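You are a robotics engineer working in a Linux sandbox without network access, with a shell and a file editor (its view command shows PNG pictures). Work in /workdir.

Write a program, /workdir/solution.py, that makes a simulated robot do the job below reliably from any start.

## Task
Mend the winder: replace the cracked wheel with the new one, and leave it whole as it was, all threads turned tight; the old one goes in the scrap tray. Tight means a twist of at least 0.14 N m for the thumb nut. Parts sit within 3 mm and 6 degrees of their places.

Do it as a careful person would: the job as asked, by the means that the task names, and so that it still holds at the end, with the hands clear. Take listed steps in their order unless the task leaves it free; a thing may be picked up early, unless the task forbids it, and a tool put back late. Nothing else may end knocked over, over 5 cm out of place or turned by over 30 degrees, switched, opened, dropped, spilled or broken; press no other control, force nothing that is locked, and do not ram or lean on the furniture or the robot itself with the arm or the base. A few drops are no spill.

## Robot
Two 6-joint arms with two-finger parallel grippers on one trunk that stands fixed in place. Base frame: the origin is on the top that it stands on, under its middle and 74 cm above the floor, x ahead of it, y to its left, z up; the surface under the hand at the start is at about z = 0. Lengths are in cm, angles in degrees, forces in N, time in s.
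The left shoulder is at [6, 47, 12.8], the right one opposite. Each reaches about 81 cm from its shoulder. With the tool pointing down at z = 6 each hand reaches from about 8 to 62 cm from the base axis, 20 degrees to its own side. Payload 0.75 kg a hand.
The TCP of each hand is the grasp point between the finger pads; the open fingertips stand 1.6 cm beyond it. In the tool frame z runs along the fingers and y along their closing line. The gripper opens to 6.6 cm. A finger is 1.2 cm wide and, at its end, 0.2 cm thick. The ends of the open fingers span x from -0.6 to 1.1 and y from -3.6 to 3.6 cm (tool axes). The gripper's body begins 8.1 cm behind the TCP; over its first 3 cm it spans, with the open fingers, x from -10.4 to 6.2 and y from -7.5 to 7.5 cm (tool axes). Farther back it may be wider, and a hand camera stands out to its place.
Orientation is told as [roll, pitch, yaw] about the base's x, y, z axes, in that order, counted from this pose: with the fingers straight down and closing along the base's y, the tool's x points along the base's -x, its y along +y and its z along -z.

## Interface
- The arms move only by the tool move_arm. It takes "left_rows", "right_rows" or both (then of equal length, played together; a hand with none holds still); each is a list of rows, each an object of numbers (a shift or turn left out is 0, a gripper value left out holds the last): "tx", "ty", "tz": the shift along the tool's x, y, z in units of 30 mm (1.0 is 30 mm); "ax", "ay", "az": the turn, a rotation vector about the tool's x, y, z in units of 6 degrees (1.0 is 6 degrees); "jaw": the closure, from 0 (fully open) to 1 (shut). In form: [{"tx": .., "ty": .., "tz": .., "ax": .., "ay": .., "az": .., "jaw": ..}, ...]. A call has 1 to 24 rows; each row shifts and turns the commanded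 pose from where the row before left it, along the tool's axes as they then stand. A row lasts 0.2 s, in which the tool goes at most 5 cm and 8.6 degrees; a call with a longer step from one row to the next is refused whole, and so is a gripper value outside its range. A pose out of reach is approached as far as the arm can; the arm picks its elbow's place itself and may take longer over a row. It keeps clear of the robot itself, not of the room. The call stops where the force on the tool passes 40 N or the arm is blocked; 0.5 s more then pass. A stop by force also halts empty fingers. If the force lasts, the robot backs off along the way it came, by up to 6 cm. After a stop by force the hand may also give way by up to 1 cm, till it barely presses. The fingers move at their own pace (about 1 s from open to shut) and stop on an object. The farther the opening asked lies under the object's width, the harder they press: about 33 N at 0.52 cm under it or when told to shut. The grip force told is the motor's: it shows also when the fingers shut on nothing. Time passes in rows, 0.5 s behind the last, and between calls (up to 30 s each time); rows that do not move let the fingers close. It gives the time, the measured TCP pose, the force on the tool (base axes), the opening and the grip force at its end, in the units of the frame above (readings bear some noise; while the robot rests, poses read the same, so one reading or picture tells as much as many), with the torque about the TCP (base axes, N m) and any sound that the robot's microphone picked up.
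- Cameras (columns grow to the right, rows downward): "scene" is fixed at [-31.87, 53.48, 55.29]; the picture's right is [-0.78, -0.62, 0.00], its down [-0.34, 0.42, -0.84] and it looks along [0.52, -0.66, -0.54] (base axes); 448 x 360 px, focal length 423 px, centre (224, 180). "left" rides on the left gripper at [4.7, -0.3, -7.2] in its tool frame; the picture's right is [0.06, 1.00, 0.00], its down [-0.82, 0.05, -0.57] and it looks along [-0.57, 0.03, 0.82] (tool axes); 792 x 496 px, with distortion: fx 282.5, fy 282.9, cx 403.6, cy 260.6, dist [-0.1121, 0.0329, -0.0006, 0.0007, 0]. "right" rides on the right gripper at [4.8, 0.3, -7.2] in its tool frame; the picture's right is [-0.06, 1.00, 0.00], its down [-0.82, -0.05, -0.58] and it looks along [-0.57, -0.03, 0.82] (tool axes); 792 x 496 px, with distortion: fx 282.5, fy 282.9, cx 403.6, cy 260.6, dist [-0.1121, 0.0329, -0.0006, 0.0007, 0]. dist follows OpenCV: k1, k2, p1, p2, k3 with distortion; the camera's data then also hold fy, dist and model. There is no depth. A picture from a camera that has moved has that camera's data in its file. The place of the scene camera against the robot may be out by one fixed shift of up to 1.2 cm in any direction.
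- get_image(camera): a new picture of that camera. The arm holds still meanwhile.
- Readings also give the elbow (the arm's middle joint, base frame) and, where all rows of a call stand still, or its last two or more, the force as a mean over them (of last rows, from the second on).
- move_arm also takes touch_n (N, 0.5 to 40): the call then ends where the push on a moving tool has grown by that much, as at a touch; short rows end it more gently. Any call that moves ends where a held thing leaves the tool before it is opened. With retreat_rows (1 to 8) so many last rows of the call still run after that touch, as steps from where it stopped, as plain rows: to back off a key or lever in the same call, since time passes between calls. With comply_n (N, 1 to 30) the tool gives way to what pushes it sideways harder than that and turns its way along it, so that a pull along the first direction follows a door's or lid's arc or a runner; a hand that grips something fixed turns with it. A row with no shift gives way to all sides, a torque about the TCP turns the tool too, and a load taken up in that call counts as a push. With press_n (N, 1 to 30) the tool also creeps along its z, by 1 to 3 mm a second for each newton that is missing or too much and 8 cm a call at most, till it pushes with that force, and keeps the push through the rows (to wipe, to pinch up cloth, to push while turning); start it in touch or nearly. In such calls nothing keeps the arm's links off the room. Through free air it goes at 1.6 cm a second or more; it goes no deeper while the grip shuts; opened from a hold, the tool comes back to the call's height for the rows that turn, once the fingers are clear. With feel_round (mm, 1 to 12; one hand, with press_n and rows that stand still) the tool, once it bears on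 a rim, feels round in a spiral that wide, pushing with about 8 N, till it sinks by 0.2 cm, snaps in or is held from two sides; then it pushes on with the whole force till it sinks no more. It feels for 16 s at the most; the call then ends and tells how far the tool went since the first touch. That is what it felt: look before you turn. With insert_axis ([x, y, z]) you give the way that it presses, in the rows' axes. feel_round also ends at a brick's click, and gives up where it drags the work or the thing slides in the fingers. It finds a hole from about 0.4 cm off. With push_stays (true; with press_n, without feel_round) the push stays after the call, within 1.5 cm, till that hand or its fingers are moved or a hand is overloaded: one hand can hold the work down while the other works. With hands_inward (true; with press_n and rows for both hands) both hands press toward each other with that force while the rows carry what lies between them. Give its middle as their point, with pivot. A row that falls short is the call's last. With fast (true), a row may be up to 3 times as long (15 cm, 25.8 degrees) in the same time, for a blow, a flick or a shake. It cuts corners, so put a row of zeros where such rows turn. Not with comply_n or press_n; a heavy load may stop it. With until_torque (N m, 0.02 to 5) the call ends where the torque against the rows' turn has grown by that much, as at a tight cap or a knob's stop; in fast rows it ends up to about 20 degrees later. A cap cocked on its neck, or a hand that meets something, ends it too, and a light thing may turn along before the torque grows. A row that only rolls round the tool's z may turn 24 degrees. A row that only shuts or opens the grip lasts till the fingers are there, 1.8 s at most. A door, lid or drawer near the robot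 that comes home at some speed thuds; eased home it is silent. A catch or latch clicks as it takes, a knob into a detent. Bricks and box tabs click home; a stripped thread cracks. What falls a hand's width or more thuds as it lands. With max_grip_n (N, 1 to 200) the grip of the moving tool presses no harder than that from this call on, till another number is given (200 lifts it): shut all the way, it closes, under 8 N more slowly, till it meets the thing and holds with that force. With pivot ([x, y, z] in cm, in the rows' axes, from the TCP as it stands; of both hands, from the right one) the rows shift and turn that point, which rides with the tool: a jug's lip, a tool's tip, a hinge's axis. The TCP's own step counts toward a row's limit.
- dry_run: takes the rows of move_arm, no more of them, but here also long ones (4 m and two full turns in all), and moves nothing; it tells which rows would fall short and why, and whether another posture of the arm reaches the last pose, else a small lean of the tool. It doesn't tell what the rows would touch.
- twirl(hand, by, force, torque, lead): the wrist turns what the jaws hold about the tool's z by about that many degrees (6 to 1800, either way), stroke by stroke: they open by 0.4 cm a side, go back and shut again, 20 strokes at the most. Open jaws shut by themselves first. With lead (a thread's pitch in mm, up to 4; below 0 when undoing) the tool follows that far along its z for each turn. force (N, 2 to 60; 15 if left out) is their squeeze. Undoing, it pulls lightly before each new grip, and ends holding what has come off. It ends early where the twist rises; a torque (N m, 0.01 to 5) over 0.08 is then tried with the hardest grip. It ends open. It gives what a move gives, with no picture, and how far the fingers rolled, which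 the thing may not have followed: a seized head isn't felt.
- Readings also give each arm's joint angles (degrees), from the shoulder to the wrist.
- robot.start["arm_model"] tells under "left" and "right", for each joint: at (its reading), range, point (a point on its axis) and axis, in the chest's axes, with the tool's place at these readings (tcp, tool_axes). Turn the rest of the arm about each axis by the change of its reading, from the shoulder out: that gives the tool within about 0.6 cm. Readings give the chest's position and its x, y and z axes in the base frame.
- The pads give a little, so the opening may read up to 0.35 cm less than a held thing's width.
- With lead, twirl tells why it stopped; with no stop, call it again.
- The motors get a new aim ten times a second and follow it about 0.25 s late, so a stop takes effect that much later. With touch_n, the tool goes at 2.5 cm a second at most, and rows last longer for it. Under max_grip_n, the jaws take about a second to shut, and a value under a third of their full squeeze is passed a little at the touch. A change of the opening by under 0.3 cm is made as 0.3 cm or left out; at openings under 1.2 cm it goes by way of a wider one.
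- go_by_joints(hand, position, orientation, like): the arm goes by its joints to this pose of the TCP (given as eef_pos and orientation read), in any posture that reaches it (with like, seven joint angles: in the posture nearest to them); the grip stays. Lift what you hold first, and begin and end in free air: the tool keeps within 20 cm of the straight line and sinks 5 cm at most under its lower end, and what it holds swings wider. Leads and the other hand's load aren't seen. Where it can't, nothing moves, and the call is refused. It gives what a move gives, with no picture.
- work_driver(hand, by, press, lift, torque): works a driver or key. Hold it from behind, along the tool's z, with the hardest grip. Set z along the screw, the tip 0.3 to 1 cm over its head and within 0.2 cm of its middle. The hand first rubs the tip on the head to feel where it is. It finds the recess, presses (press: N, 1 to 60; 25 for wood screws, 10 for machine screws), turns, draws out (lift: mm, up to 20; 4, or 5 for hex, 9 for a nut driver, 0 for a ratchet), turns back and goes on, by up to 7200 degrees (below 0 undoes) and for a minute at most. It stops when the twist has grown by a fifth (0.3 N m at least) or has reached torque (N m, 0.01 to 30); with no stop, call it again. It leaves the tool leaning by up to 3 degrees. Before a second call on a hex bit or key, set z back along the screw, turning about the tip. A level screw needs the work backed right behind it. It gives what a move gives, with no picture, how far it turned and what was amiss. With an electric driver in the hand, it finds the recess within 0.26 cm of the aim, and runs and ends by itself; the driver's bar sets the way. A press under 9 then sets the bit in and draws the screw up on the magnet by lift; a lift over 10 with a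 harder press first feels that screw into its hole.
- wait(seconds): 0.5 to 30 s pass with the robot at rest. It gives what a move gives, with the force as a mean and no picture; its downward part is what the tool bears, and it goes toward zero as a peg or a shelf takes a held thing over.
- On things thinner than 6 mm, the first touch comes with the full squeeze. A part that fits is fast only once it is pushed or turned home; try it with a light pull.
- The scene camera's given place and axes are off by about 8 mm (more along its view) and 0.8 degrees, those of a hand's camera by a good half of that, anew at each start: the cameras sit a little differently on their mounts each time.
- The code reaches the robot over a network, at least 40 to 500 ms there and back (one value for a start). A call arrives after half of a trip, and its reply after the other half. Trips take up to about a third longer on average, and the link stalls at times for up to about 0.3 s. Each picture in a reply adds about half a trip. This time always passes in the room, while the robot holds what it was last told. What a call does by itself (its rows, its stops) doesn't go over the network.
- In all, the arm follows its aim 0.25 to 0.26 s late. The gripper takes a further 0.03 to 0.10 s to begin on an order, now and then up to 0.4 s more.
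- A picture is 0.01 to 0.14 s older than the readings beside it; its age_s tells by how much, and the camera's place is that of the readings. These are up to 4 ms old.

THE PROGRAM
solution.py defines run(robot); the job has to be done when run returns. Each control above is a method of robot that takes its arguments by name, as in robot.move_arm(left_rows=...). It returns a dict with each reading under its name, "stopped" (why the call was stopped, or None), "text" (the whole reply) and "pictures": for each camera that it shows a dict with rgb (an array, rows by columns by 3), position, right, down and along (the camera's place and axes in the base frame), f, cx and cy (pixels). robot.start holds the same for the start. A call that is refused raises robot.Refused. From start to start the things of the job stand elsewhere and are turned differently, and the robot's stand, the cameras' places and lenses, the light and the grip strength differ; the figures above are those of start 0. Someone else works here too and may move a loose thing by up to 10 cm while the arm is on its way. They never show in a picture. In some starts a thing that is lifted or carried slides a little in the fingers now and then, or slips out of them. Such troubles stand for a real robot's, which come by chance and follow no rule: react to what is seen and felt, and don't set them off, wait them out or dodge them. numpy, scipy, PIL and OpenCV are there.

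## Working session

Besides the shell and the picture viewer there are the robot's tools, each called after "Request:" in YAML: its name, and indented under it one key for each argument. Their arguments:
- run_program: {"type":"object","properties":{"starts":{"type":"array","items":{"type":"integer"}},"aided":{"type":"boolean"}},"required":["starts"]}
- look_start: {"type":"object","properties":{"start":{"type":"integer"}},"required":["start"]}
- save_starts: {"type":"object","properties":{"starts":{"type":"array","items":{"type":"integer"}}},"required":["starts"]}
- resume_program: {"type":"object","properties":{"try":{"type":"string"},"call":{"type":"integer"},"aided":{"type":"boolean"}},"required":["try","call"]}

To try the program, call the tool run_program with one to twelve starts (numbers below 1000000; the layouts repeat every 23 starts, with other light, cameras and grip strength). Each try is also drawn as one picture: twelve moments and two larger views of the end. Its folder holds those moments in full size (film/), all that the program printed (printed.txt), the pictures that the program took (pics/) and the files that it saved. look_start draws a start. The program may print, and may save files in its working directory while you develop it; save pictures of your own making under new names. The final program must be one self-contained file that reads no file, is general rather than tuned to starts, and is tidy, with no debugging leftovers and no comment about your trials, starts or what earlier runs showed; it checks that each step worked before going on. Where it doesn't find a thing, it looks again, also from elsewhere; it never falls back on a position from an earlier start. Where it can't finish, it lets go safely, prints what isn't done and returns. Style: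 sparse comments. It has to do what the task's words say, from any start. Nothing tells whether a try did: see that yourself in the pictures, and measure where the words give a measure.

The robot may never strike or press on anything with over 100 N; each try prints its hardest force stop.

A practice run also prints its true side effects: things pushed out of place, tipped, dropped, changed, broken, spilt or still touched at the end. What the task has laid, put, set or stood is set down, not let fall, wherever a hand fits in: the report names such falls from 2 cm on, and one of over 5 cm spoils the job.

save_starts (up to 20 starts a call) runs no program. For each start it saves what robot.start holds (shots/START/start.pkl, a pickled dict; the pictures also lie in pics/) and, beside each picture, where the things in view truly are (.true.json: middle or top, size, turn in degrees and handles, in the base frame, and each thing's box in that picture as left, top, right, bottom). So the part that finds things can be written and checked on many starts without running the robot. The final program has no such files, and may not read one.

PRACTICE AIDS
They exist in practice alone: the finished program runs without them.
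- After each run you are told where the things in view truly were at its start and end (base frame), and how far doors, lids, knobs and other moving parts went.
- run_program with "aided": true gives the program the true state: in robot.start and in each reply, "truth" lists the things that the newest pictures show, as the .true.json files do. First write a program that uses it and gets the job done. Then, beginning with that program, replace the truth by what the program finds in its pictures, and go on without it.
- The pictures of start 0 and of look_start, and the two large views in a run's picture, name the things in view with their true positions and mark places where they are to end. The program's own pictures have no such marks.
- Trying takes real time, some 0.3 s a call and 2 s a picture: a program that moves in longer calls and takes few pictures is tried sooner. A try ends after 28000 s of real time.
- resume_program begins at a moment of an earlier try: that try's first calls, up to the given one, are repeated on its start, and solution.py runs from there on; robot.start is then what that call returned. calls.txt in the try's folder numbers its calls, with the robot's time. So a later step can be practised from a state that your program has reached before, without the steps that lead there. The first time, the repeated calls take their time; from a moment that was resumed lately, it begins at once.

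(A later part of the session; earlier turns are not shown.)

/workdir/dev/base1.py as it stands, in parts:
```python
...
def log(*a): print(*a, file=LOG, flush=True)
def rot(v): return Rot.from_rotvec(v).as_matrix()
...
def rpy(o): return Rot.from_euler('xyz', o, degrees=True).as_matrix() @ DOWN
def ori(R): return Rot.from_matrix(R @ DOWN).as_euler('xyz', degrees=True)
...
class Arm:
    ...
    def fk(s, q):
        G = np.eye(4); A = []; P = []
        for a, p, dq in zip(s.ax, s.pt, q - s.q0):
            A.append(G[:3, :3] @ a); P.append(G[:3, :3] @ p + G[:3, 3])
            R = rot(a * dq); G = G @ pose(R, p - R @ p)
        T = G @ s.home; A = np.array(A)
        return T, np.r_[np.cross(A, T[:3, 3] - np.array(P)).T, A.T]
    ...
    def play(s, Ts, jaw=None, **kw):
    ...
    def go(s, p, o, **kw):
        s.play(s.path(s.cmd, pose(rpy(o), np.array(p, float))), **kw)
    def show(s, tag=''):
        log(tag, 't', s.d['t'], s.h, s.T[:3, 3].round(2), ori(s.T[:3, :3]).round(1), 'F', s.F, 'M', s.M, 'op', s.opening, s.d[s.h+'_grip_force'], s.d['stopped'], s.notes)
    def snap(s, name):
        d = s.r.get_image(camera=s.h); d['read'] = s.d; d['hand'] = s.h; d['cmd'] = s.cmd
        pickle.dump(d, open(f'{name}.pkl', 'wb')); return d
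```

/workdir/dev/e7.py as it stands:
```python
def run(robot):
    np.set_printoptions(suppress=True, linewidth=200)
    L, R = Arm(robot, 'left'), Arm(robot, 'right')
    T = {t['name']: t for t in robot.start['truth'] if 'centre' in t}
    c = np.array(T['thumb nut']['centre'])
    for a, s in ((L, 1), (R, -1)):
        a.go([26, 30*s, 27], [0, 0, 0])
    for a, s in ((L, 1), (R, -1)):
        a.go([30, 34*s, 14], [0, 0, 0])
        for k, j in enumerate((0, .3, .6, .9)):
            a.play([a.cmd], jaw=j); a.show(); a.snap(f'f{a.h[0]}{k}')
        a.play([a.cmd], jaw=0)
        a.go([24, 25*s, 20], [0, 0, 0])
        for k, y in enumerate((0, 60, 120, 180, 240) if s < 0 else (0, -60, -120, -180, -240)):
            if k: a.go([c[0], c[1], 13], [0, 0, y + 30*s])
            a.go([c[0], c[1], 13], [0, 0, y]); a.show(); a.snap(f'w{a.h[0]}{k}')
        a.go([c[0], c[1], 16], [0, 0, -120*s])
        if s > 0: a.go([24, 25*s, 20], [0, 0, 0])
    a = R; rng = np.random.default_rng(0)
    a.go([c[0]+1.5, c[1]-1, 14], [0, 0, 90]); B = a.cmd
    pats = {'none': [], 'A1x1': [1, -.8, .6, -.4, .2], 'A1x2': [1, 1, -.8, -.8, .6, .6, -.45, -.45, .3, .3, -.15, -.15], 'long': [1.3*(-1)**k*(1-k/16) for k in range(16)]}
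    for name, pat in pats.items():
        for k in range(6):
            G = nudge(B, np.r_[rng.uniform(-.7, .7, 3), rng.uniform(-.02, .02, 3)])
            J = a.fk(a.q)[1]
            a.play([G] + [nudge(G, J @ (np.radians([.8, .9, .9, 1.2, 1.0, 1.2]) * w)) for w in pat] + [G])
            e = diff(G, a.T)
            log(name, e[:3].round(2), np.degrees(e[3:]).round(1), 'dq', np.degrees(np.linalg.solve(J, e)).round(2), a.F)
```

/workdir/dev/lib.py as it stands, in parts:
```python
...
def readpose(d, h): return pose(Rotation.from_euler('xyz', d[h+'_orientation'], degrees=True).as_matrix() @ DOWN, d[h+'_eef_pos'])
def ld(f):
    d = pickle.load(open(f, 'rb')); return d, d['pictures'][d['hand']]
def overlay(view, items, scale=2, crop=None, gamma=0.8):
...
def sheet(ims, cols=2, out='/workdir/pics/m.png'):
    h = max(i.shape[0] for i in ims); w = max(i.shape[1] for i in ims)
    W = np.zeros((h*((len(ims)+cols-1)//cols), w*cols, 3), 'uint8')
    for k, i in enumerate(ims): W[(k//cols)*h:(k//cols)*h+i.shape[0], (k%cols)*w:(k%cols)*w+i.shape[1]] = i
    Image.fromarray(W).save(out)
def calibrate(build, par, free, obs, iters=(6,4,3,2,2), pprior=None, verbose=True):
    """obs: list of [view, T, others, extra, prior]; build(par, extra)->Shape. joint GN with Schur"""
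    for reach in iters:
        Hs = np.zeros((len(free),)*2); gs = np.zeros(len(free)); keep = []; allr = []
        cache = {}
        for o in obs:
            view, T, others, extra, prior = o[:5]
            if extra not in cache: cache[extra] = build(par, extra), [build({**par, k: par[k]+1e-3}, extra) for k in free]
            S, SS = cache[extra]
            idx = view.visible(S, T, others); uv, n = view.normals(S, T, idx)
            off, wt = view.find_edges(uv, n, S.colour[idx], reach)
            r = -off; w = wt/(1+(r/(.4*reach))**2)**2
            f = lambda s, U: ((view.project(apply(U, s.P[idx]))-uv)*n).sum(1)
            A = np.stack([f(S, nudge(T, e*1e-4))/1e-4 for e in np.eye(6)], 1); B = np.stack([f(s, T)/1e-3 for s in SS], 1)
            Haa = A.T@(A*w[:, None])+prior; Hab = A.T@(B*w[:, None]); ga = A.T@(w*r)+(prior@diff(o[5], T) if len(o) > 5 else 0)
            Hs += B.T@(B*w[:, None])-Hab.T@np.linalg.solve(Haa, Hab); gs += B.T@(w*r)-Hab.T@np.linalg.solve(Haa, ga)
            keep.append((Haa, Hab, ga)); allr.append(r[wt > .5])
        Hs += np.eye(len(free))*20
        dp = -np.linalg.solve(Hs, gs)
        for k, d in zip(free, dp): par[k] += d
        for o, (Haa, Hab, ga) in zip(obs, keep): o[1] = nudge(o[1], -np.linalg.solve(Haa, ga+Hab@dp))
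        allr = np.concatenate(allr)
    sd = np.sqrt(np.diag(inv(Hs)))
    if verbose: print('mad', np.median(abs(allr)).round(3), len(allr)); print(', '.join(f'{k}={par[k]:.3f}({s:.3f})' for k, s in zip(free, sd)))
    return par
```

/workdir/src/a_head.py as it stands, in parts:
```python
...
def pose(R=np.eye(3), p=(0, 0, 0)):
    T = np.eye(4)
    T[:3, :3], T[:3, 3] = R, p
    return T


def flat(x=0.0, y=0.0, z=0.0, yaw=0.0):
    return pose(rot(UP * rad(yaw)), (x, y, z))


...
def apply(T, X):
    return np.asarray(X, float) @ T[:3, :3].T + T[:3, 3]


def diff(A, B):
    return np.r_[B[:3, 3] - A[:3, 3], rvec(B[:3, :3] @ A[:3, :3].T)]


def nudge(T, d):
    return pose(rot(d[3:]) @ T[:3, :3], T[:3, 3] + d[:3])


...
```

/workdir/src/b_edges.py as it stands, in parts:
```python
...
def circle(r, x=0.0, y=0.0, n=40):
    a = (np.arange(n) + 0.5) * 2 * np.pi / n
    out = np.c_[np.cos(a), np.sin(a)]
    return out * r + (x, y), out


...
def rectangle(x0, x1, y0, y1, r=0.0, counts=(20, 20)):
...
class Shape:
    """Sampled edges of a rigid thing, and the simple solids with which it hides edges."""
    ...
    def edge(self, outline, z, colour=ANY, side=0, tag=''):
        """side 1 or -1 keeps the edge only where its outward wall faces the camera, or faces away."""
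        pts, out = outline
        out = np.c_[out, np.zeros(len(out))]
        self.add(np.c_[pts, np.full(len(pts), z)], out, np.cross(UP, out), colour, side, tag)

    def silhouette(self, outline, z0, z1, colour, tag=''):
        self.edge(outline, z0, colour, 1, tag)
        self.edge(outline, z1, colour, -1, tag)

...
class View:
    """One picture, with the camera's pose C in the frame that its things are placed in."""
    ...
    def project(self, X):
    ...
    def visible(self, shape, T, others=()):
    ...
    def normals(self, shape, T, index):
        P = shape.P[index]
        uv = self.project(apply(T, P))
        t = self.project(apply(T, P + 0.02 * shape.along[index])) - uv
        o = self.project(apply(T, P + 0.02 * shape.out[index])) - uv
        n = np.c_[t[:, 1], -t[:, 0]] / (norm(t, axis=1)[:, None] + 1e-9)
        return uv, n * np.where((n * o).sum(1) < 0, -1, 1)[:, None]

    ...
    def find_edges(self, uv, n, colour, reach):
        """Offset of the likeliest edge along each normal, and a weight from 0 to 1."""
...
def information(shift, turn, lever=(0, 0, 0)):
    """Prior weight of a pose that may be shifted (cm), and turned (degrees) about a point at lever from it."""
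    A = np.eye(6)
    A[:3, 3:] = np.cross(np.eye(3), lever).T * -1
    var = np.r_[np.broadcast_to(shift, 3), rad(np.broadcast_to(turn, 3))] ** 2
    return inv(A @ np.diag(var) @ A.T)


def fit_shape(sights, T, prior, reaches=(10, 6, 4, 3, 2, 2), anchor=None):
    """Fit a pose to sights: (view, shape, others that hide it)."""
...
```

```bash
cd /workdir; cat > dev/cal_f.py <<'EOF'
exec(open('/workdir/dev/lib.py').read())
def nominal(h):
    s = 1 if h == 'left' else -1
    right = np.array([0.06*s, .9982, 0]); along = np.array([-.574, .0345*s, .818])
    return pose(Rotation.from_matrix(np.c_[right, np.cross(along, right), along]).as_matrix(), [4.745, -.28*s, -7.175])
def build(p, opening):
    S = Shape()
    for s in (-1, 1):
        m = np.array([1, s, 1]); o = np.array([0, opening/2, 0])
        for a, b, out, n in (((p['bx']+.15, p['ty'], p['tz']), (p['bx']+.85, p['ty'], p['tz']), (0,0,1), 5),
                          ((p['bx']-.04, p['iy'], 1.35), (p['cx'], p['iy2'], -5.0), (-1,0,0), 30),
                          ((p['ox'], p['oy'], 1.3), (p['ox2'], p['oy2'], -1.7), (0,1,0), 16),
                          ((p['kx'], .6, p['kz']), (p['kx2'], 2.0, p['kz']), (1,0,1), 12)):
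            a, b = (np.array(a)+o)*m, (np.array(b)+o)*m
            S.add(np.linspace(a, b, n), np.array(out)*m, (b-a)/norm(b-a), DARK)
    return S
par = dict(bx=-.5, ty=0, tz=1.6, iy=0, iy2=0, cx=-1.63, ox=.58, oy=.28, ox2=1.5, oy2=1.3, kx=2.6, kx2=2.6, kz=-4.75)
if __name__ == '__main__':
    d, c = ld('/workdir/runs/010_start8/fr0.pkl')
    M = nudge(nominal('right'), np.array([-.59, -.118, -.45, -.01, 0, -.005]))
    ims = []; obs = []
    for k in range(4):
        d, c = ld(f'/workdir/runs/010_start8/fr{k}.pkl'); v = View(c, M)
        obs.append([v, np.eye(4), [], d['read']['right_opening'], information(.01, .01), np.eye(4)])
    calibrate(build, par, ['ox','oy','ox2','oy2','kx','kx2','kz','cx','tz'], obs, (16,12,10,8,6,4,3,2))
    sheet([overlay(o[0], [(build(par, o[3]), o[1])], 1.2, (0,160,792,496)) for o in obs])
EOF
python3 dev/cal_f.py
```

```text
mad 0.217 318
ox=0.578(0.032), oy=0.197(0.098), ox2=1.167(0.029), oy2=1.532(0.089), kx=2.553(0.090), kx2=2.497(0.090), kz=-4.885(0.163), cx=-1.689(0.015), tz=1.649(0.036)
```

View /workdir/pics/m.png

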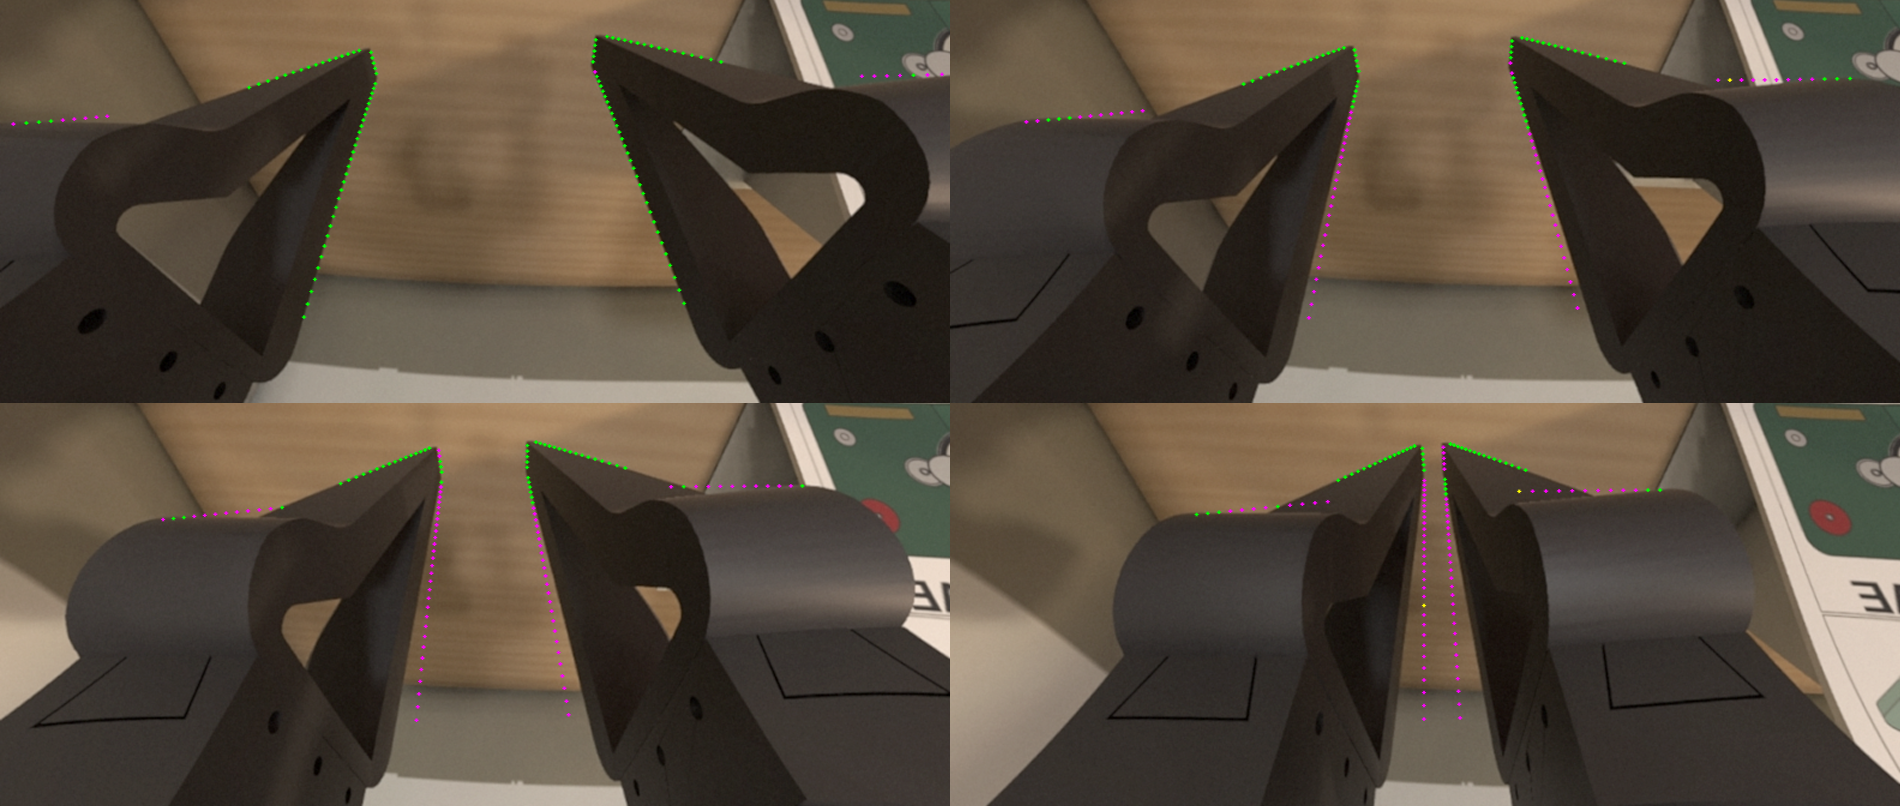

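```bash
cd /workdir; python3 - <<'EOF'
s=open('dev/lib.py').read()
i=s.index('def calibrate')
s=s[:i]+'''def calibrate(build, par, free, obs, iters=(6,4,3,2,2), verbose=True):
    """obs: list of dict(s=[(view, extra, others)], T, prior, anchor); build(par, extra)->Shape"""
    for reach in iters:
        Hs = np.zeros((len(free),)*2); gs = np.zeros(len(free)); keep = []; allr = []; cache = {}
        for o in obs:
            T = o['T']; Haa = o['prior'].copy(); ga = o['prior']@diff(o.get('anchor', T), T); Hab = np.zeros((6, len(free)))
            for view, extra, others in o['s']:
                if extra not in cache: cache[extra] = build(par, extra), [build({**par, k: par[k]+1e-3}, extra) for k in free]
                S, SS = cache[extra]
                idx = view.visible(S, T, others)
                if not len(idx): continue
                uv, n = view.normals(S, T, idx)
                off, wt = view.find_edges(uv, n, S.colour[idx], reach)
                r = -off; w = wt/(1+(r/(.4*reach))**2)**2
                f = lambda s, U: ((view.project(apply(U, s.P[idx]))-uv)*n).sum(1)
                A = np.stack([f(S, nudge(T, e*1e-4))/1e-4 for e in np.eye(6)], 1); B = np.stack([f(s, T)/1e-3 for s in SS], 1)
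                Haa += A.T@(A*w[:, None]); Hab += A.T@(B*w[:, None]); ga += A.T@(w*r)
                Hs += B.T@(B*w[:, None]); gs += B.T@(w*r); allr.append(r[wt > .5])
            Hs -= Hab.T@np.linalg.solve(Haa, Hab); gs -= Hab.T@np.linalg.solve(Haa, ga)
            keep.append((Haa, Hab, ga))
        Hs += np.eye(len(free))*20
        dp = -np.linalg.solve(Hs, gs)
        for k, d in zip(free, dp): par[k] += d
        for o, (Haa, Hab, ga) in zip(obs, keep): o['T'] = nudge(o['T'], -np.linalg.solve(Haa, ga+Hab@dp))
        allr = np.concatenate(allr)
    sd = np.sqrt(np.diag(inv(Hs)))
    if verbose: print('mad', np.median(abs(allr)).round(3), len(allr)); print(', '.join(f'{k}={par[k]:.3f}({s:.3f})' for k, s in zip(free, sd)))
    return par
'''
open('dev/lib.py','w').write(s)
s=open('dev/cal_f.py').read()
i=s.index('par = dict')
s=s[:i]+'''par = dict(bx=-.5, ty=0, tz=1.6, iy=0.02, iy2=.3, cx=-1.2, ox=.58, oy=.2, ox2=1.17, oy2=1.5, kx=2.55, kx2=2.6, kz=-4.885)
def mount(sights, h):
    N = nominal(h); best = None
    P = information(.6, .6, N[:3, 3]); al = N[:3, :3]
    for d in [np.array([a, b, c]) for a in (-.4, .4) for b in (-.4, .4) for c in (-1, 0, 1)]:
        f = fit_shape(sights, pose(p=al@d), P, (24, 16, 10, 6, 4, 2, 2), np.eye(4))
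        if best is None or f.count > best.count: best = f
    return best, P
if __name__ == '__main__':
    obs = []
    for st in (0, 2, 8, 19):
        for h in ('left', 'right'):
            s = []
            for k in range(4):
                d, c = ld(f'/workdir/runs/010_start{st}/f{h[0]}{k}.pkl'); s.append((View(c, nominal(h)), round(d['read'][h+'_opening'], 2), []))
            f, P = mount([(v, build(par, o), []) for v, o, _ in s], h)
            obs.append(dict(s=s, T=f.T, prior=P, anchor=np.eye(4), h=h, st=st))
    free = ['ox','oy','ox2','oy2','kx','kx2','kz','cx','iy','iy2','ty']
    calibrate(build, par, free, obs, (16,12,10,8,6,4,3,2,2,2))
    more = []
    for st in range(26):
        d = pickle.load(open(f'/workdir/shots/{st}/start.pkl', 'rb'))
        for h in ('left', 'right'):
            v = View(d['pictures'][h], nominal(h)); f, P = mount([(v, build(par, 6.6), [])], h)
            if f.support > .7: more.append(dict(s=[(v, 6.6, [])], T=f.T, prior=P, anchor=np.eye(4), h=h, st=st))
    print(len(more))
    calibrate(build, par, free+['bx', 'tz'], obs+more, (4,3,2,2,2,2))
    def err(o): N = nominal(o['h']); e = diff(N, inv(o['T'])@N); return np.r_[N[:3,:3].T@e[:3], deg(N[:3,:3].T@e[3:])]
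    for o in obs: print(o['st'], o['h'], err(o), [err(m) for m in more if (m['st'], m['h']) == (o['st'], o['h'])])
    E = np.array([err(o) for o in more]); print(E.mean(0), E.std(0))
    pickle.dump((par, {(o['st'], o['h']): inv(o['T'])@nominal(o['h']) for o in more+obs}), open('/workdir/dev/mounts.pkl', 'wb'))
    sheet([overlay(o['s'][k][0], [(build(par, o['s'][k][1]), o['T'])], 1.2, (0,160,792,496)) for o, k in ((obs[0],0),(obs[1],1),(obs[2],2),(obs[7],3))])
'''
open('dev/cal_f.py','w').write(s)
EOF
time python3 dev/cal_f.py
```

```text
mad 0.217 3526
ox=0.730(0.019), oy=0.268(0.028), ox2=1.304(0.021), oy2=1.664(0.023), kx=2.099(0.032), kx2=2.242(0.032), kz=-4.249(0.031), cx=-2.305(0.046), iy=0.042(0.005), iy2=0.574(0.007), ty=-0.005(0.004)
20
mad 0.119 6416
ox=0.867(0.075), oy=0.385(0.046), ox2=1.452(0.074), oy2=1.752(0.043), kx=2.255(0.073), kx2=2.394(0.073), kz=-4.093(0.088), cx=-2.726(0.077), iy=0.039(0.010), iy2=0.693(0.010), ty=-0.005(0.004), bx=-0.365(0.078), tz=1.827(0.088)
0 left [ 0.246  0.368 -0.32  -0.064  0.603  0.399] [array([ 0.245,  0.375, -0.324, -0.041,  0.591,  0.38 ])]
0 right [-0.103 -0.742 -0.705  0.127 -0.094 -0.118] [array([-0.103, -0.75 , -0.7  ,  0.093, -0.085, -0.136])]
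2 left [ 0.532  0.22   0.155  0.116 -0.05  -0.254] []
2 right [-0.083  0.092 -0.077 -0.077 -0.418 -0.295] [array([-0.083,  0.109, -0.084,  0.025, -0.418, -0.301])]
8 left [ 0.211 -0.119  1.062 -0.179 -0.414  0.281] []
8 right [-0.014  0.407 -0.059  0.036  0.417  0.048] [array([-0.002,  0.401, -0.047,  0.024,  0.358,  0.073])]
19 left [ 0.458  0.212  0.779 -0.348  0.02  -0.094] []
19 right [ 0.035  0.09   0.747 -0.101  0.233  0.212] []
[ 0.068 -0.019 -0.077  0.022  0.118  0.011] [0.282 0.252 0.344 0.238 0.332 0.262]
real	0m28.879s
user	0m28.357s
sys	0m0.572s
```

View /workdir/pics/m.png

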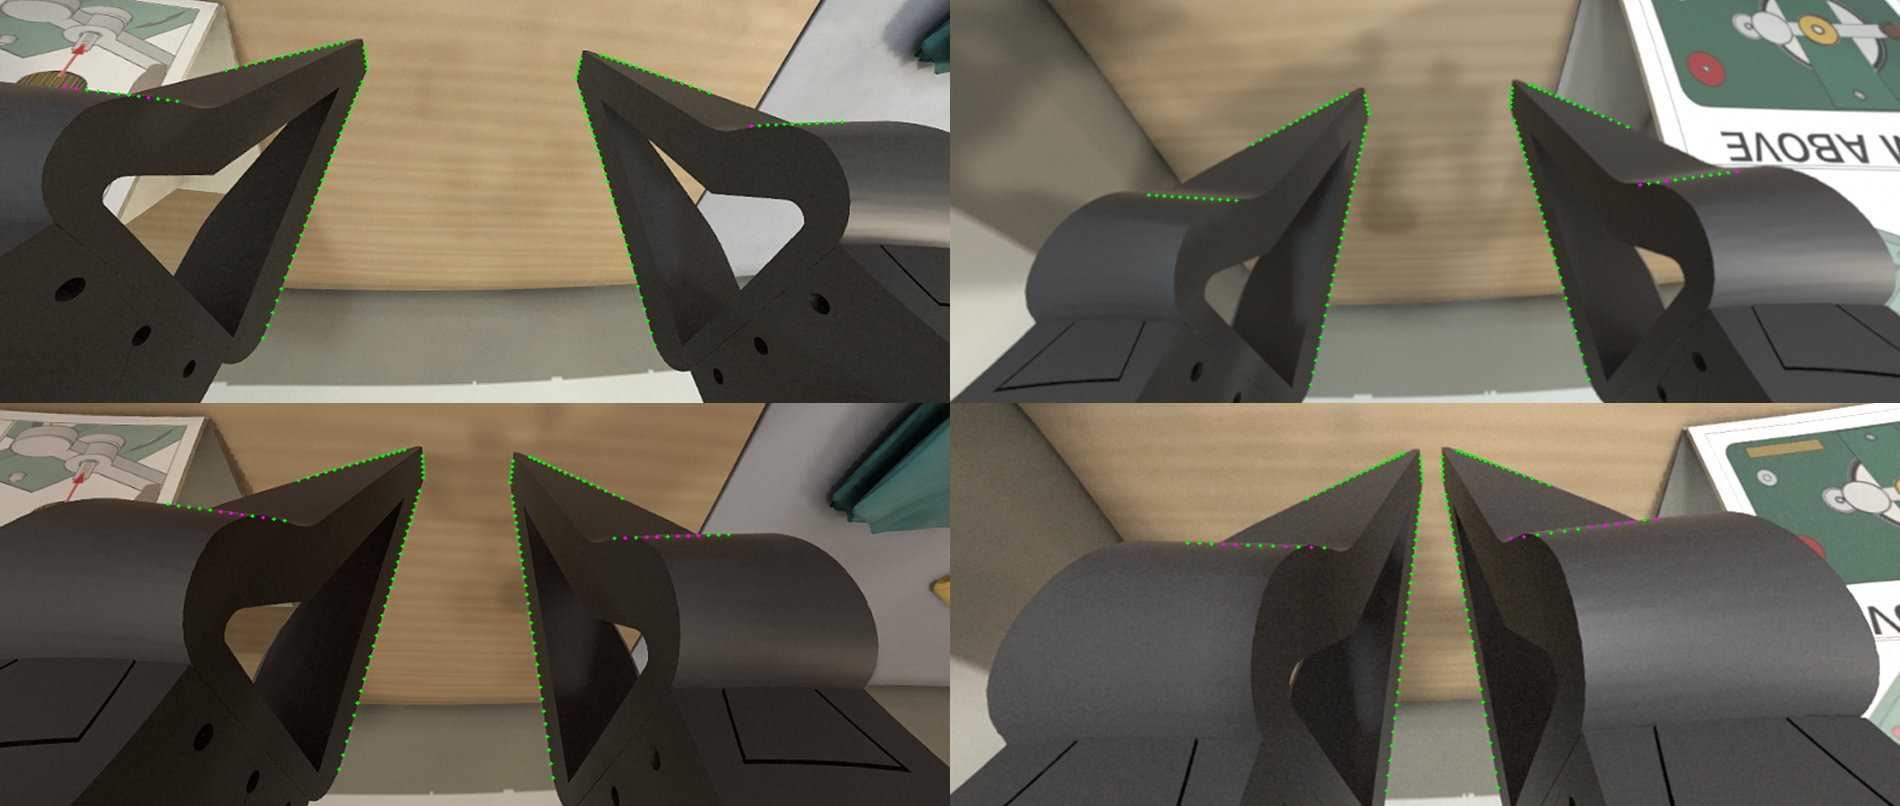

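```bash
cd /workdir; sed -i "s/^par = dict(bx.*/par = dict(ox=.867,oy=.385,ox2=1.452,oy2=1.752,kx=2.3,kx2=2.44,kz=-4.093,cx=-2.5,iy=.039,iy2=.62,ty=0,bx=-.365,tz=1.827)/; s/p\['iy2'\], -5.0/p['iy2'], -4.3/; s/(p\['kx'\], .6, p\['kz'\]), (p\['kx2'\], 2.0/(p['kx'], 1.1, p['kz']), (p['kx2'], 2.6/; s/(4,3,2,2,2,2))/(4,3,2,2,2,2,2,2,2,2,2,2))/" dev/cal_f.py; python3 dev/cal_f.py
cat > dev/cal_w.py <<'EOF'
exec(open('/workdir/dev/lib.py').read())
fpar, mounts = pickle.load(open('/workdir/dev/mounts.pkl', 'rb'))
def finger_mask(v, tool, opening):
    for s in (-1, 1):
        for hull in ([(-.55,-.05,1.95),(.8,-.05,1.95),(.8,.4,1.95),(-.55,.4,1.95),(-2.9,.6,-5),(2.1,.6,-4),(2.1,3.,-4),(-2.9,3.,-5)], [(2.4,.5,-4),(2.55,4.2,-4),(3.1,.5,-5),(3.1,4.2,-5),(-2,.7,-6),(-2,4.2,-6),(2.5,4.2,-6)]):
            X = (np.array(hull)+[0, opening/2, 0])*[1, s, 1]
            X = np.vstack([X, (X[:, None]+X[None]).reshape(-1, 3)/2])
            cv2.fillConvexPoly(v.mask, cv2.convexHull(v.project(apply(tool, X)).astype(np.int32)), 1)
    v.mask = cv2.dilate(v.mask, np.ones((5, 5), np.uint8))
def build(p, extra):
    S = Shape()
    rect = rectangle(-6.5-p['e'], 12.5+p['e'], -6.6-p['e'], 6.6+p['e'], p['r'], (36, 26))
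    S.silhouette(rect, p['z0'], p['z1'], GREEN)
    S.edge(rectangle(p['l0'], p['l1'], p['l2'], p['l3'], 0, (14, 3)), p['zl'], YELLOW)
    S.edge(circle(p['rr'], p['rx'], p['ry'], 20), p['zr'], RED)
    S.edge(circle(p['tr'], p['tx'], p['ty'], 12), p['tz'], ANY, -1)
    S.edge(circle(p['br'], p['bx'], 0, 16), p['bz'], ANY, -1)
    S.edge(rectangle(-2.1-p['be'], 2.1+p['be'], -6.4-p['be'], 6.4+p['be'], 0, (8, 24)), 4.6)
    for s in (-1, 1):
        S.edge(circle(p['pr'], 0, s*p['py'], 8), p['pz'], LIGHT)
    S.edge(circle(p['nr'], n=32), 7.8, ANY, -1)
    S.edge(circle(p['nh'], n=16), 7.8, DARK)
    S.edge(circle(p['ar'], n=10), p['az'], LIGHT)
    S.edge(circle(p['cr'], p['cx'], 0, 32), p['cz'], ANY)
    S.edge(circle(p['wr'], n=60), p['wz'], (-.8, .8, 0))
    S.edge(circle(p['wr2'], n=60), p['wz2'], LIGHT)
    S.edge(circle(p['wr3'], n=60), p['wz3'], DARK)
    S.boxes += [(np.array([-2.05,-6.35,3.6]), np.array([2.05,6.35,4.55])), (np.array([-6,-.55,5.4]), np.array([3,.55,6]))]
    S.cylinders += [(0,0,1.33,4.6,7.7), (3.6,0,1.43,5.3,6.0), (-5.4,0,.8,6,9.1), (0,0,4.1,1.8,2.6), (p['bx'],0,p['br']-.05,1,p['bz']-.05), (10.3,3.9,.35,1,6.5), (10.2,-2.8,.8,1,2.3)]
    return S
par = dict(e=0, r=1.4, z0=0, z1=1.2, l0=3.9, l1=10.5, l2=-6, l3=-4.85, zl=1.3, rr=1.45, rx=10.3, ry=3.9, zr=1.3, tr=.85, tx=10.2, ty=-2.8, tz=2.5, br=1.1, bx=5.6, bz=4.2, be=0, pr=.17, py=5.42, pz=5.1, nr=1.38, nh=.42, ar=.28, az=7.6, cr=1.5, cx=3.6, cz=6.1, wr=4.2, wz=2.7, wr2=3.7, wz2=3., wr3=3.25, wz3=3.)
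if __name__ == '__main__':
    obs = []
    for st in (0, 2, 8, 19):
        for h in ('left', 'right'):
            W = None
            for k in range(5):
                d, c = ld(f'/workdir/runs/010_start{st}/w{h[0]}{k}.pkl'); tool = readpose(d['read'], h)
                v = View(c, tool@mounts[st, h]); finger_mask(v, tool, 6.6)
                t = [t for t in d['truth'] if t['name'] == 'thumb nut'][0]; W0 = flat(*t['centre'][:2], 0, t['yaw'])
                P = information(1., 4., tool[:3, 3]-W0[:3, 3]); S = build(par, 0)
                fs = [fit_shape([(v, S, [])], nudge(W0, np.array([a, b, 0, 0, 0, 0])), P, (20, 14, 10, 6, 4, 3), W0) for a in (-.7, 0, .7) for b in (-.7, 0, .7)]
                f = max(fs, key=lambda f: f.count)
                obs.append(dict(s=[(v, 0, [])], T=f.T, prior=P, anchor=W0, st=st, h=h, tool=tool, read=d['read']))
    calibrate(build, par, list(par), obs, (8,6,6,4,4,3,2,2,2))
    for o in obs:
        true = o['anchor']@inv(o['T'])@o['tool']; e = diff(o['tool'], true); R = o['tool'][:3, :3]
        print(o['st'], o['h'], e[:3].round(2), deg(e[3:]).round(1))
    pickle.dump((par, [{k: o[k] for k in o if k != 's'} for o in obs]), open('/workdir/dev/wobs.pkl', 'wb'))
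    sheet([overlay(obs[k]['s'][0][0], [(build(par, 0), obs[k]['T'])], 2, (170,0,640,330)) for k in (0, 11, 22, 38)])
EOF
python3 dev/cal_w.py
```

```text
mad 0.149 3917
ox=0.871(0.016), oy=0.385(0.027), ox2=1.455(0.019), oy2=1.745(0.021), kx=2.284(0.030), kx2=2.447(0.030), kz=-4.087(0.030), cx=-2.476(0.028), iy=0.041(0.004), iy2=0.621(0.004), ty=-0.005(0.004)
52
mad 0.093 9891
ox=0.916(0.062), oy=0.300(0.038), ox2=1.503(0.061), oy2=1.655(0.035), kx=2.404(0.061), kx2=2.560(0.061), kz=-4.327(0.069), cx=-2.301(0.064), iy=0.016(0.008), iy2=0.599(0.008), ty=-0.006(0.004), bx=-0.183(0.064), tz=1.607(0.068)
0 left [ 0.255  0.41  -0.548 -0.095  0.588  0.412] [array([ 0.254,  0.416, -0.553, -0.077,  0.578,  0.386])]
0 right [-0.11  -0.679 -0.944  0.226 -0.089 -0.127] [array([-0.111, -0.691, -0.939,  0.165, -0.074, -0.138])]
2 left [ 0.539  0.268 -0.077  0.116 -0.06  -0.243] [array([ 0.525,  0.274, -0.081,  0.153, -0.004, -0.281])]
2 right [-0.091  0.138 -0.31  -0.079 -0.406 -0.309] [array([-0.09 ,  0.16 , -0.319,  0.048, -0.409, -0.306])]
8 left [ 0.22  -0.065  0.827 -0.123 -0.423  0.312] [array([ 0.21 , -0.041,  0.817,  0.038, -0.375,  0.321])]
8 right [-0.018  0.448 -0.286  0.003  0.412  0.053] [array([-0.008,  0.444, -0.277,  0.002,  0.356,  0.056])]
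19 left [ 0.463  0.26   0.547 -0.343  0.022 -0.083] [array([ 0.459,  0.272,  0.557, -0.203,  0.018, -0.09 ])]
19 right [ 0.03   0.137  0.516 -0.094  0.228  0.193] [array([ 0.037,  0.145,  0.518, -0.036,  0.188,  0.2  ])]
[ 0.027 -0.013  0.008 -0.003  0.046  0.04 ] [0.27  0.226 0.523 0.28  0.321 0.251]
mad 0.147 13195
e=-0.019(0.005), r=1.427(0.013), z0=0.000(0.224), z1=1.296(0.013), l0=3.891(0.007), l1=10.509(0.012), l2=-5.952(0.007), l3=-4.835(0.006), zl=1.436(0.018), rr=1.299(0.004), rx=10.196(0.013), ry=3.806(0.007), zr=1.428(0.024), tr=0.799(0.010), tx=9.992(0.016), ty=-2.794(0.008), tz=2.932(0.032), br=1.034(0.010), bx=5.431(0.012), bz=4.282(0.024), be=-0.014(0.003), pr=0.145(0.002), py=5.390(0.006), pz=5.133(0.013), nr=1.343(0.003), nh=0.440(0.002), ar=0.290(0.002), az=7.699(0.011), cr=1.468(0.002), cx=3.585(0.005), cz=6.261(0.010), wr=4.200(0.004), wz=2.769(0.015), wr2=3.698(0.004), wz2=3.050(0.014), wr3=3.292(0.004), wz3=3.075(0.017)
0 left [ 0.63 -0.09  0.23] [ 1.5 -2.7  0.1]
0 left [ 0.56 -0.02  0.15] [ 1.6 -2.5 -0.1]
0 left [ 0.54 -0.01  0.13] [ 1.8 -2.7 -0.1]
0 left [ 0.52 -0.03  0.13] [ 1.7 -2.9 -0.4]
0 left [0.51 0.04 0.14] [ 1.6 -2.9 -0. ]
0 right [-0.07  0.26  0.07] [ 0.5 -0.6 -2.4]
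0 right [-0.12  0.19  0.07] [ 0.4 -0.6 -2.2]
0 right [-0.17  0.19  0.07] [ 0.3 -0.6 -2.1]
0 right [-0.16  0.17  0.07] [ 0.3 -0.6 -2.2]
0 right [-0.18  0.23  0.05] [ 0.4 -0.7 -2.1]
2 left [ 0.33 -0.34 -0.24] [ 1.  -4.2 -0.2]
2 left [ 0.27 -0.33 -0.23] [ 1.2 -4.2 -0.2]
2 left [ 0.22 -0.3  -0.22] [ 1.3 -4.4 -0.3]
2 left [ 0.2  -0.3  -0.23] [ 1.4 -4.6 -0.2]
2 left [ 0.21 -0.25 -0.23] [ 1.2 -4.7 -0.2]
2 right [-0.32 -0.02  0.01] [ 1.   2.1 -1.8]
2 right [-0.36  0.    0.01] [ 0.9  2.  -1.6]
2 right [-0.43 -0.04  0.03] [ 0.7  1.7 -1.6]
2 right [-0.4  -0.09  0.  ] [ 0.8  1.7 -1.7]
2 right [-0.39 -0.09  0.  ] [ 1.   1.7 -1.7]
8 left [-0.57 -0.25  0.34] [-2.4  3.  -1.9]
8 left [-0.6  -0.22  0.32] [-2.1  2.9 -1.9]
8 left [-0.66 -0.24  0.33] [-2.   2.7 -2.1]
8 left [-0.66 -0.23  0.33] [-2.1  2.4 -1.9]
8 left [-0.65 -0.18  0.32] [-2.4  2.4 -1.8]
8 right [ 0.45  0.24 -0.05] [-1.3 -4.   1.4]
8 right [ 0.42  0.22 -0.05] [-1.3 -3.8  1.5]
8 right [ 0.37  0.24 -0.05] [-1.5 -3.9  1.5]
8 right [ 0.37  0.18 -0.05] [-1.6 -4.1  1.5]
8 right [ 0.39  0.2  -0.06] [-1.6 -4.1  1.4]
19 left [ 0.52 -0.09  0.14] [ 1.3 -3.1  0.1]
19 left [ 0.47 -0.03  0.1 ] [ 1.4 -3.1  0.1]
19 left [ 0.46 -0.02  0.1 ] [ 1.6 -2.8  0. ]
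19 left [ 0.44 -0.04  0.09] [ 1.7 -3.1 -0.1]
19 left [0.47 0.   0.08] [ 1.7 -3.2  0. ]
19 right [-0.29  0.5  -0.01] [ 1.6 -0.3  1.6]
19 right [-0.36  0.43 -0.01] [ 1.3 -0.4  1.8]
19 right [-0.38  0.42 -0.02] [ 1.1 -0.5  1.8]
19 right [-0.39  0.41 -0.02] [ 1.2 -0.7  1.8]
19 right [-0.38  0.38 -0.04] [ 1.5 -0.7  1.9]
```

View /workdir/pics/m.png

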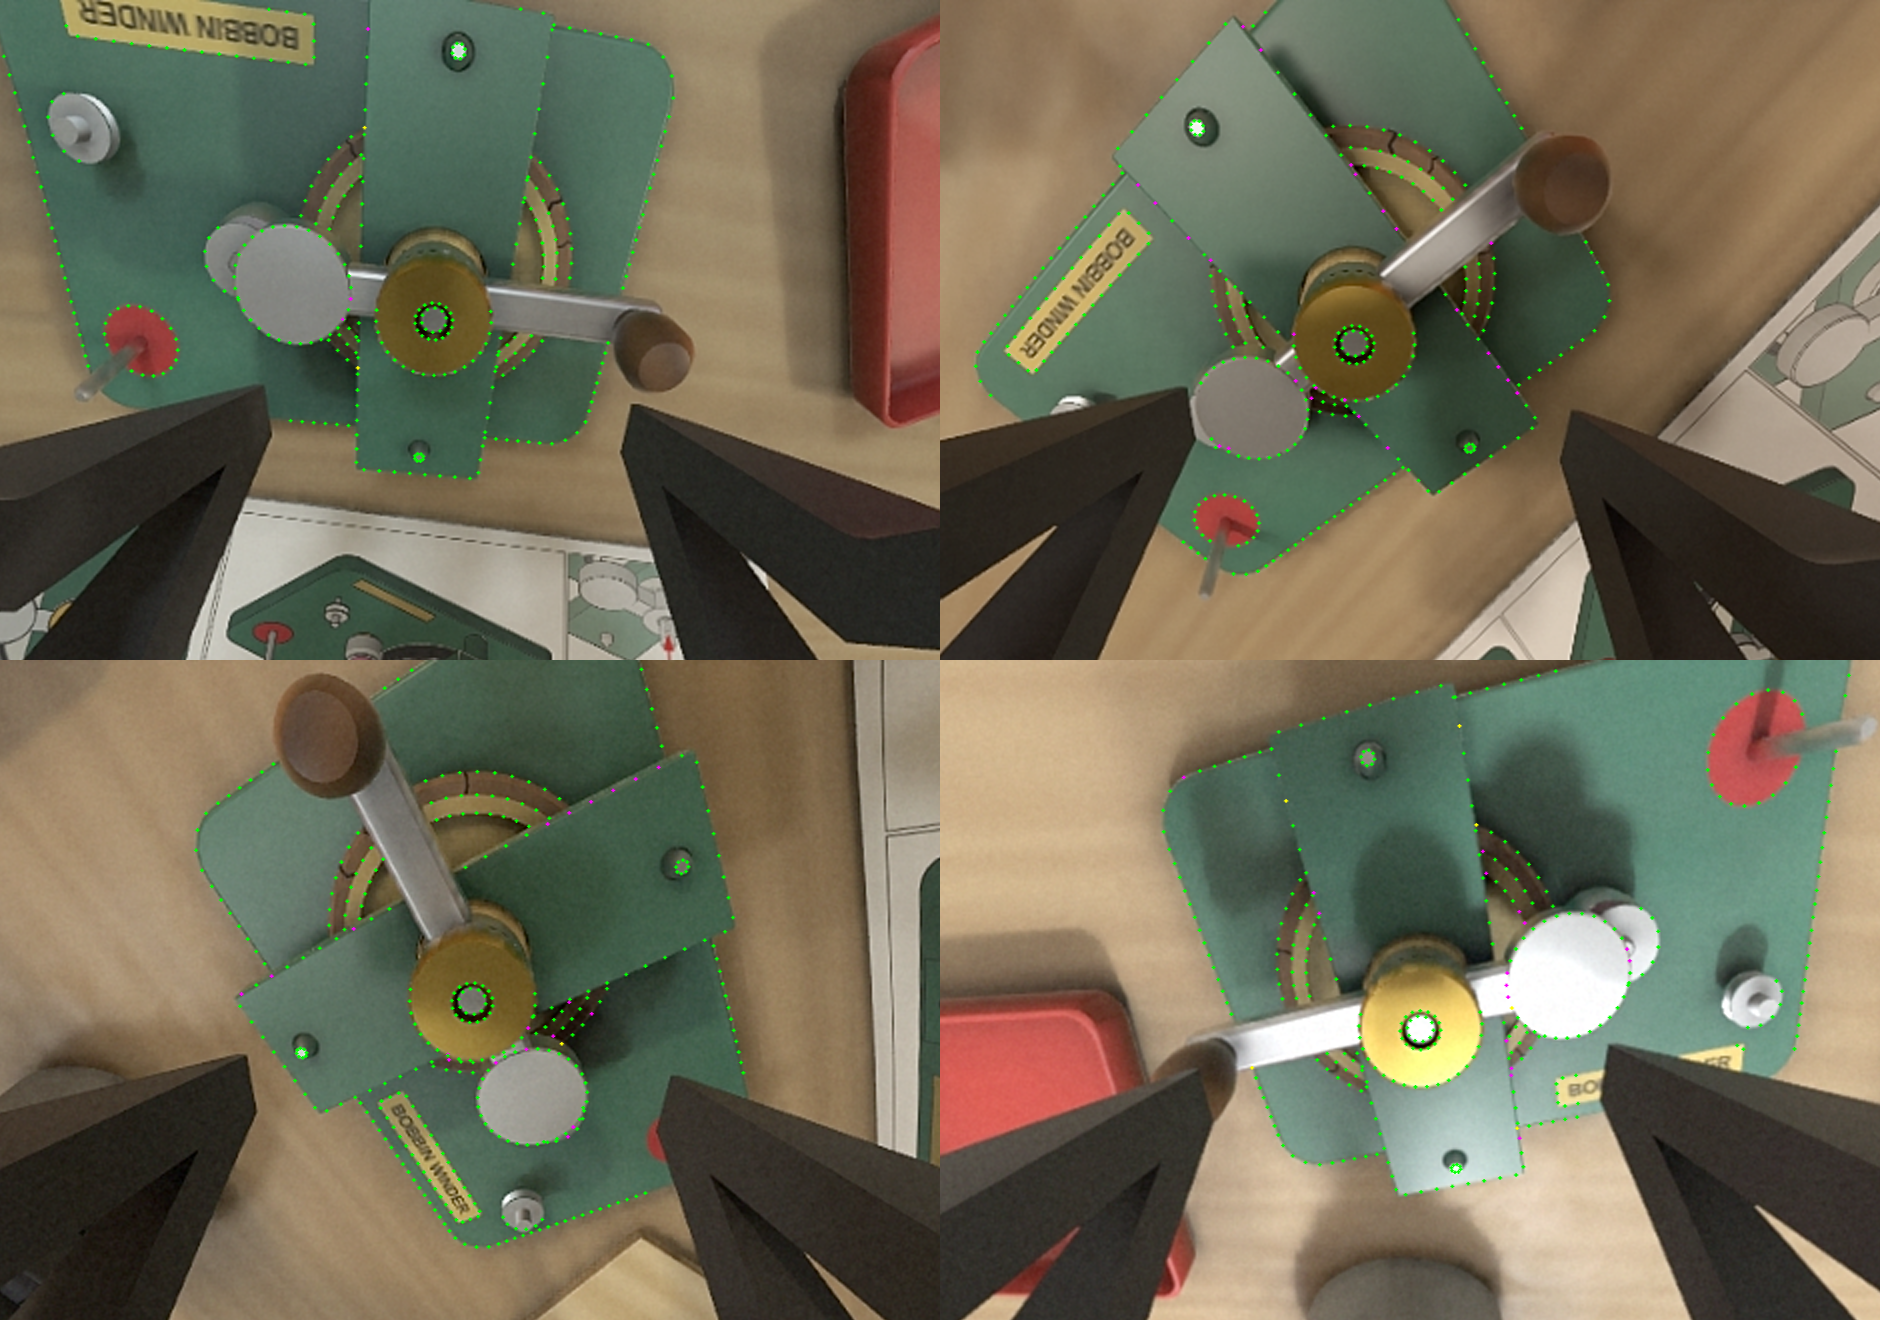

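```bash
cd /workdir
cat > dev/e8.py <<'EOF'
def run(robot):
    np.set_printoptions(suppress=True, linewidth=200)
    L, R = Arm(robot, 'left'), Arm(robot, 'right')
    T = {t['name']: t for t in robot.start['truth'] if 'centre' in t}
    c = np.array(T['thumb nut']['centre'])
    L.go([26, 30, 27], [0, 0, 0]); a = R
    a.go([26, -15, 25], [0, 0, 45])
    a.go([c[0]+2, c[1]-1, 14], [0, 0, 90]); B = a.cmd; q0 = a.q; J = a.fk(a.q)[1]; T0 = a.T
    x = 0
    for s in [1]*7+[-1]*11+[1]*9:
        x += s*.2; a.play([nudge(B, J @ np.radians(np.array([1, 1, -1, 1, 1, 1])*x))])
        log('step', round(x, 1), (np.degrees(np.linalg.solve(J, diff(T0, a.T)))*[1, 1, -1, 1, 1, 1]-x).round(2), a.F)
    def tl(tx, ty, yaw): return ori(rot(np.radians([tx, ty, 0])) @ rpy([0, 0, yaw]))
    for k, (d, o) in enumerate([((0,0,12),tl(0,0,90)), ((0,0,12),tl(0,15,90)), ((0,0,12),tl(0,30,90)), ((0,0,12),tl(20,0,90)), ((1,0,12),tl(-15,0,90)), ((0,-3,22),tl(0,0,90)),
         ((0,-12,14),tl(0,0,90)), ((0,-22,14),tl(0,0,90)), ((0,-22,6+3),tl(0,20,90)), ((8,-24,18),tl(0,0,100)), ((-6,-20,14),tl(0,10,70)), ((6,-4,14),tl(0,0,130)), ((0,0,12),tl(0,0,90))]):
        a.go([c[0]+d[0], c[1]+d[1], d[2]], o); a.show(); a.snap(f'k{k:02d}')
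EOF
cat dev/base1.py dev/e8.py > solution.py
```

```text
(no output)
```

Request:
run_program:
  starts: [2,8]
  aided: true

```text
start 2: the program ran to its end; ended at 55 s after 56 calls; force stops 0; side effects: none; picture: runs/011_start2/film.png
truly, at the start (base frame, cm): bobbin winder middle [18.5, -1.8, 3.8], turned -108.0 degrees; new wheel middle [13.3, -30.4, 2.5], turned 159.0 degrees; bearing bridge middle [19.4, 1.1, 4.1], turned -108.0 degrees; crank middle [19.6, 1.6, 7.2], turned -108.0 degrees; thumb nut middle [19.4, 1.1, 7.0], turned -108.0 degrees; cracked wheel middle [19.4, 1.1, 3.5], turned -108.0 degrees; scrap tray top [17.1, 20.5, 0.4], turned -106.0 degrees; winder leaflet middle [42.8, -3.5, 13.3], turned -90.0 degrees; scrap tray middle [17.1, 20.5, 1.3], turned -106.0 degrees; spare wheel board middle [18.5, -31.2, 1.0], turned -106.0 degrees
truly, at the end (base frame, cm): bobbin winder middle [18.5, -1.8, 3.8], turned -108.0 degrees; new wheel middle [13.3, -30.4, 2.5], turned 159.0 degrees; bearing bridge middle [19.4, 1.1, 4.1], turned -108.0 degrees; crank middle [19.6, 1.6, 7.2], turned -108.0 degrees; thumb nut middle [19.4, 1.1, 7.0], turned -108.0 degrees; cracked wheel middle [19.4, 1.1, 3.5], turned -108.0 degrees; scrap tray top [17.1, 20.5, 0.4], turned -106.0 degrees; scrap tray middle [17.1, 20.5, 1.3], turned -106.0 degrees; winder leaflet middle [42.8, -3.5, 13.3], turned -90.0 degrees; spare wheel board middle [18.5, -31.2, 1.0], turned -106.0 degrees

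start 8: the program ran to its end; ended at 48 s after 56 calls; force stops 0; side effects: none; picture: runs/011_start8/film.png
truly, at the start (base frame, cm): bobbin winder middle [19.2, -1.9, 3.8], turned -92.0 degrees; new wheel middle [16.8, -27.9, 2.5], turned 121.0 degrees; bearing bridge middle [19.3, 1.1, 4.1], turned -92.0 degrees; crank middle [19.3, 1.6, 7.2], turned -92.0 degrees; thumb nut middle [19.3, 1.1, 7.0], turned -92.0 degrees; cracked wheel middle [19.3, 1.1, 3.5], turned -92.0 degrees; scrap tray top [8.6, 21.7, 0.4], turned -95.0 degrees; winder leaflet middle [40.8, 2.6, 13.3], turned -93.0 degrees; spare wheel board middle [17.1, -21.8, 1.0], turned -64.0 degrees; scrap tray middle [8.6, 21.7, 1.3], turned -95.0 degrees
truly, at the end (base frame, cm): bobbin winder middle [19.2, -1.9, 3.8], turned -92.0 degrees; new wheel middle [16.8, -27.9, 2.5], turned 121.0 degrees; bearing bridge middle [19.3, 1.1, 4.1], turned -92.0 degrees; crank middle [19.3, 1.6, 7.2], turned -92.0 degrees; thumb nut middle [19.3, 1.1, 7.0], turned -92.0 degrees; cracked wheel middle [19.3, 1.1, 3.5], turned -92.0 degrees; scrap tray top [8.6, 21.7, 0.4], turned -95.0 degrees; winder leaflet middle [40.8, 2.6, 13.3], turned -93.0 degrees; spare wheel board middle [17.1, -21.8, 1.0], turned -64.0 degrees; scrap tray middle [8.6, 21.7, 1.3], turned -95.0 degrees
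```

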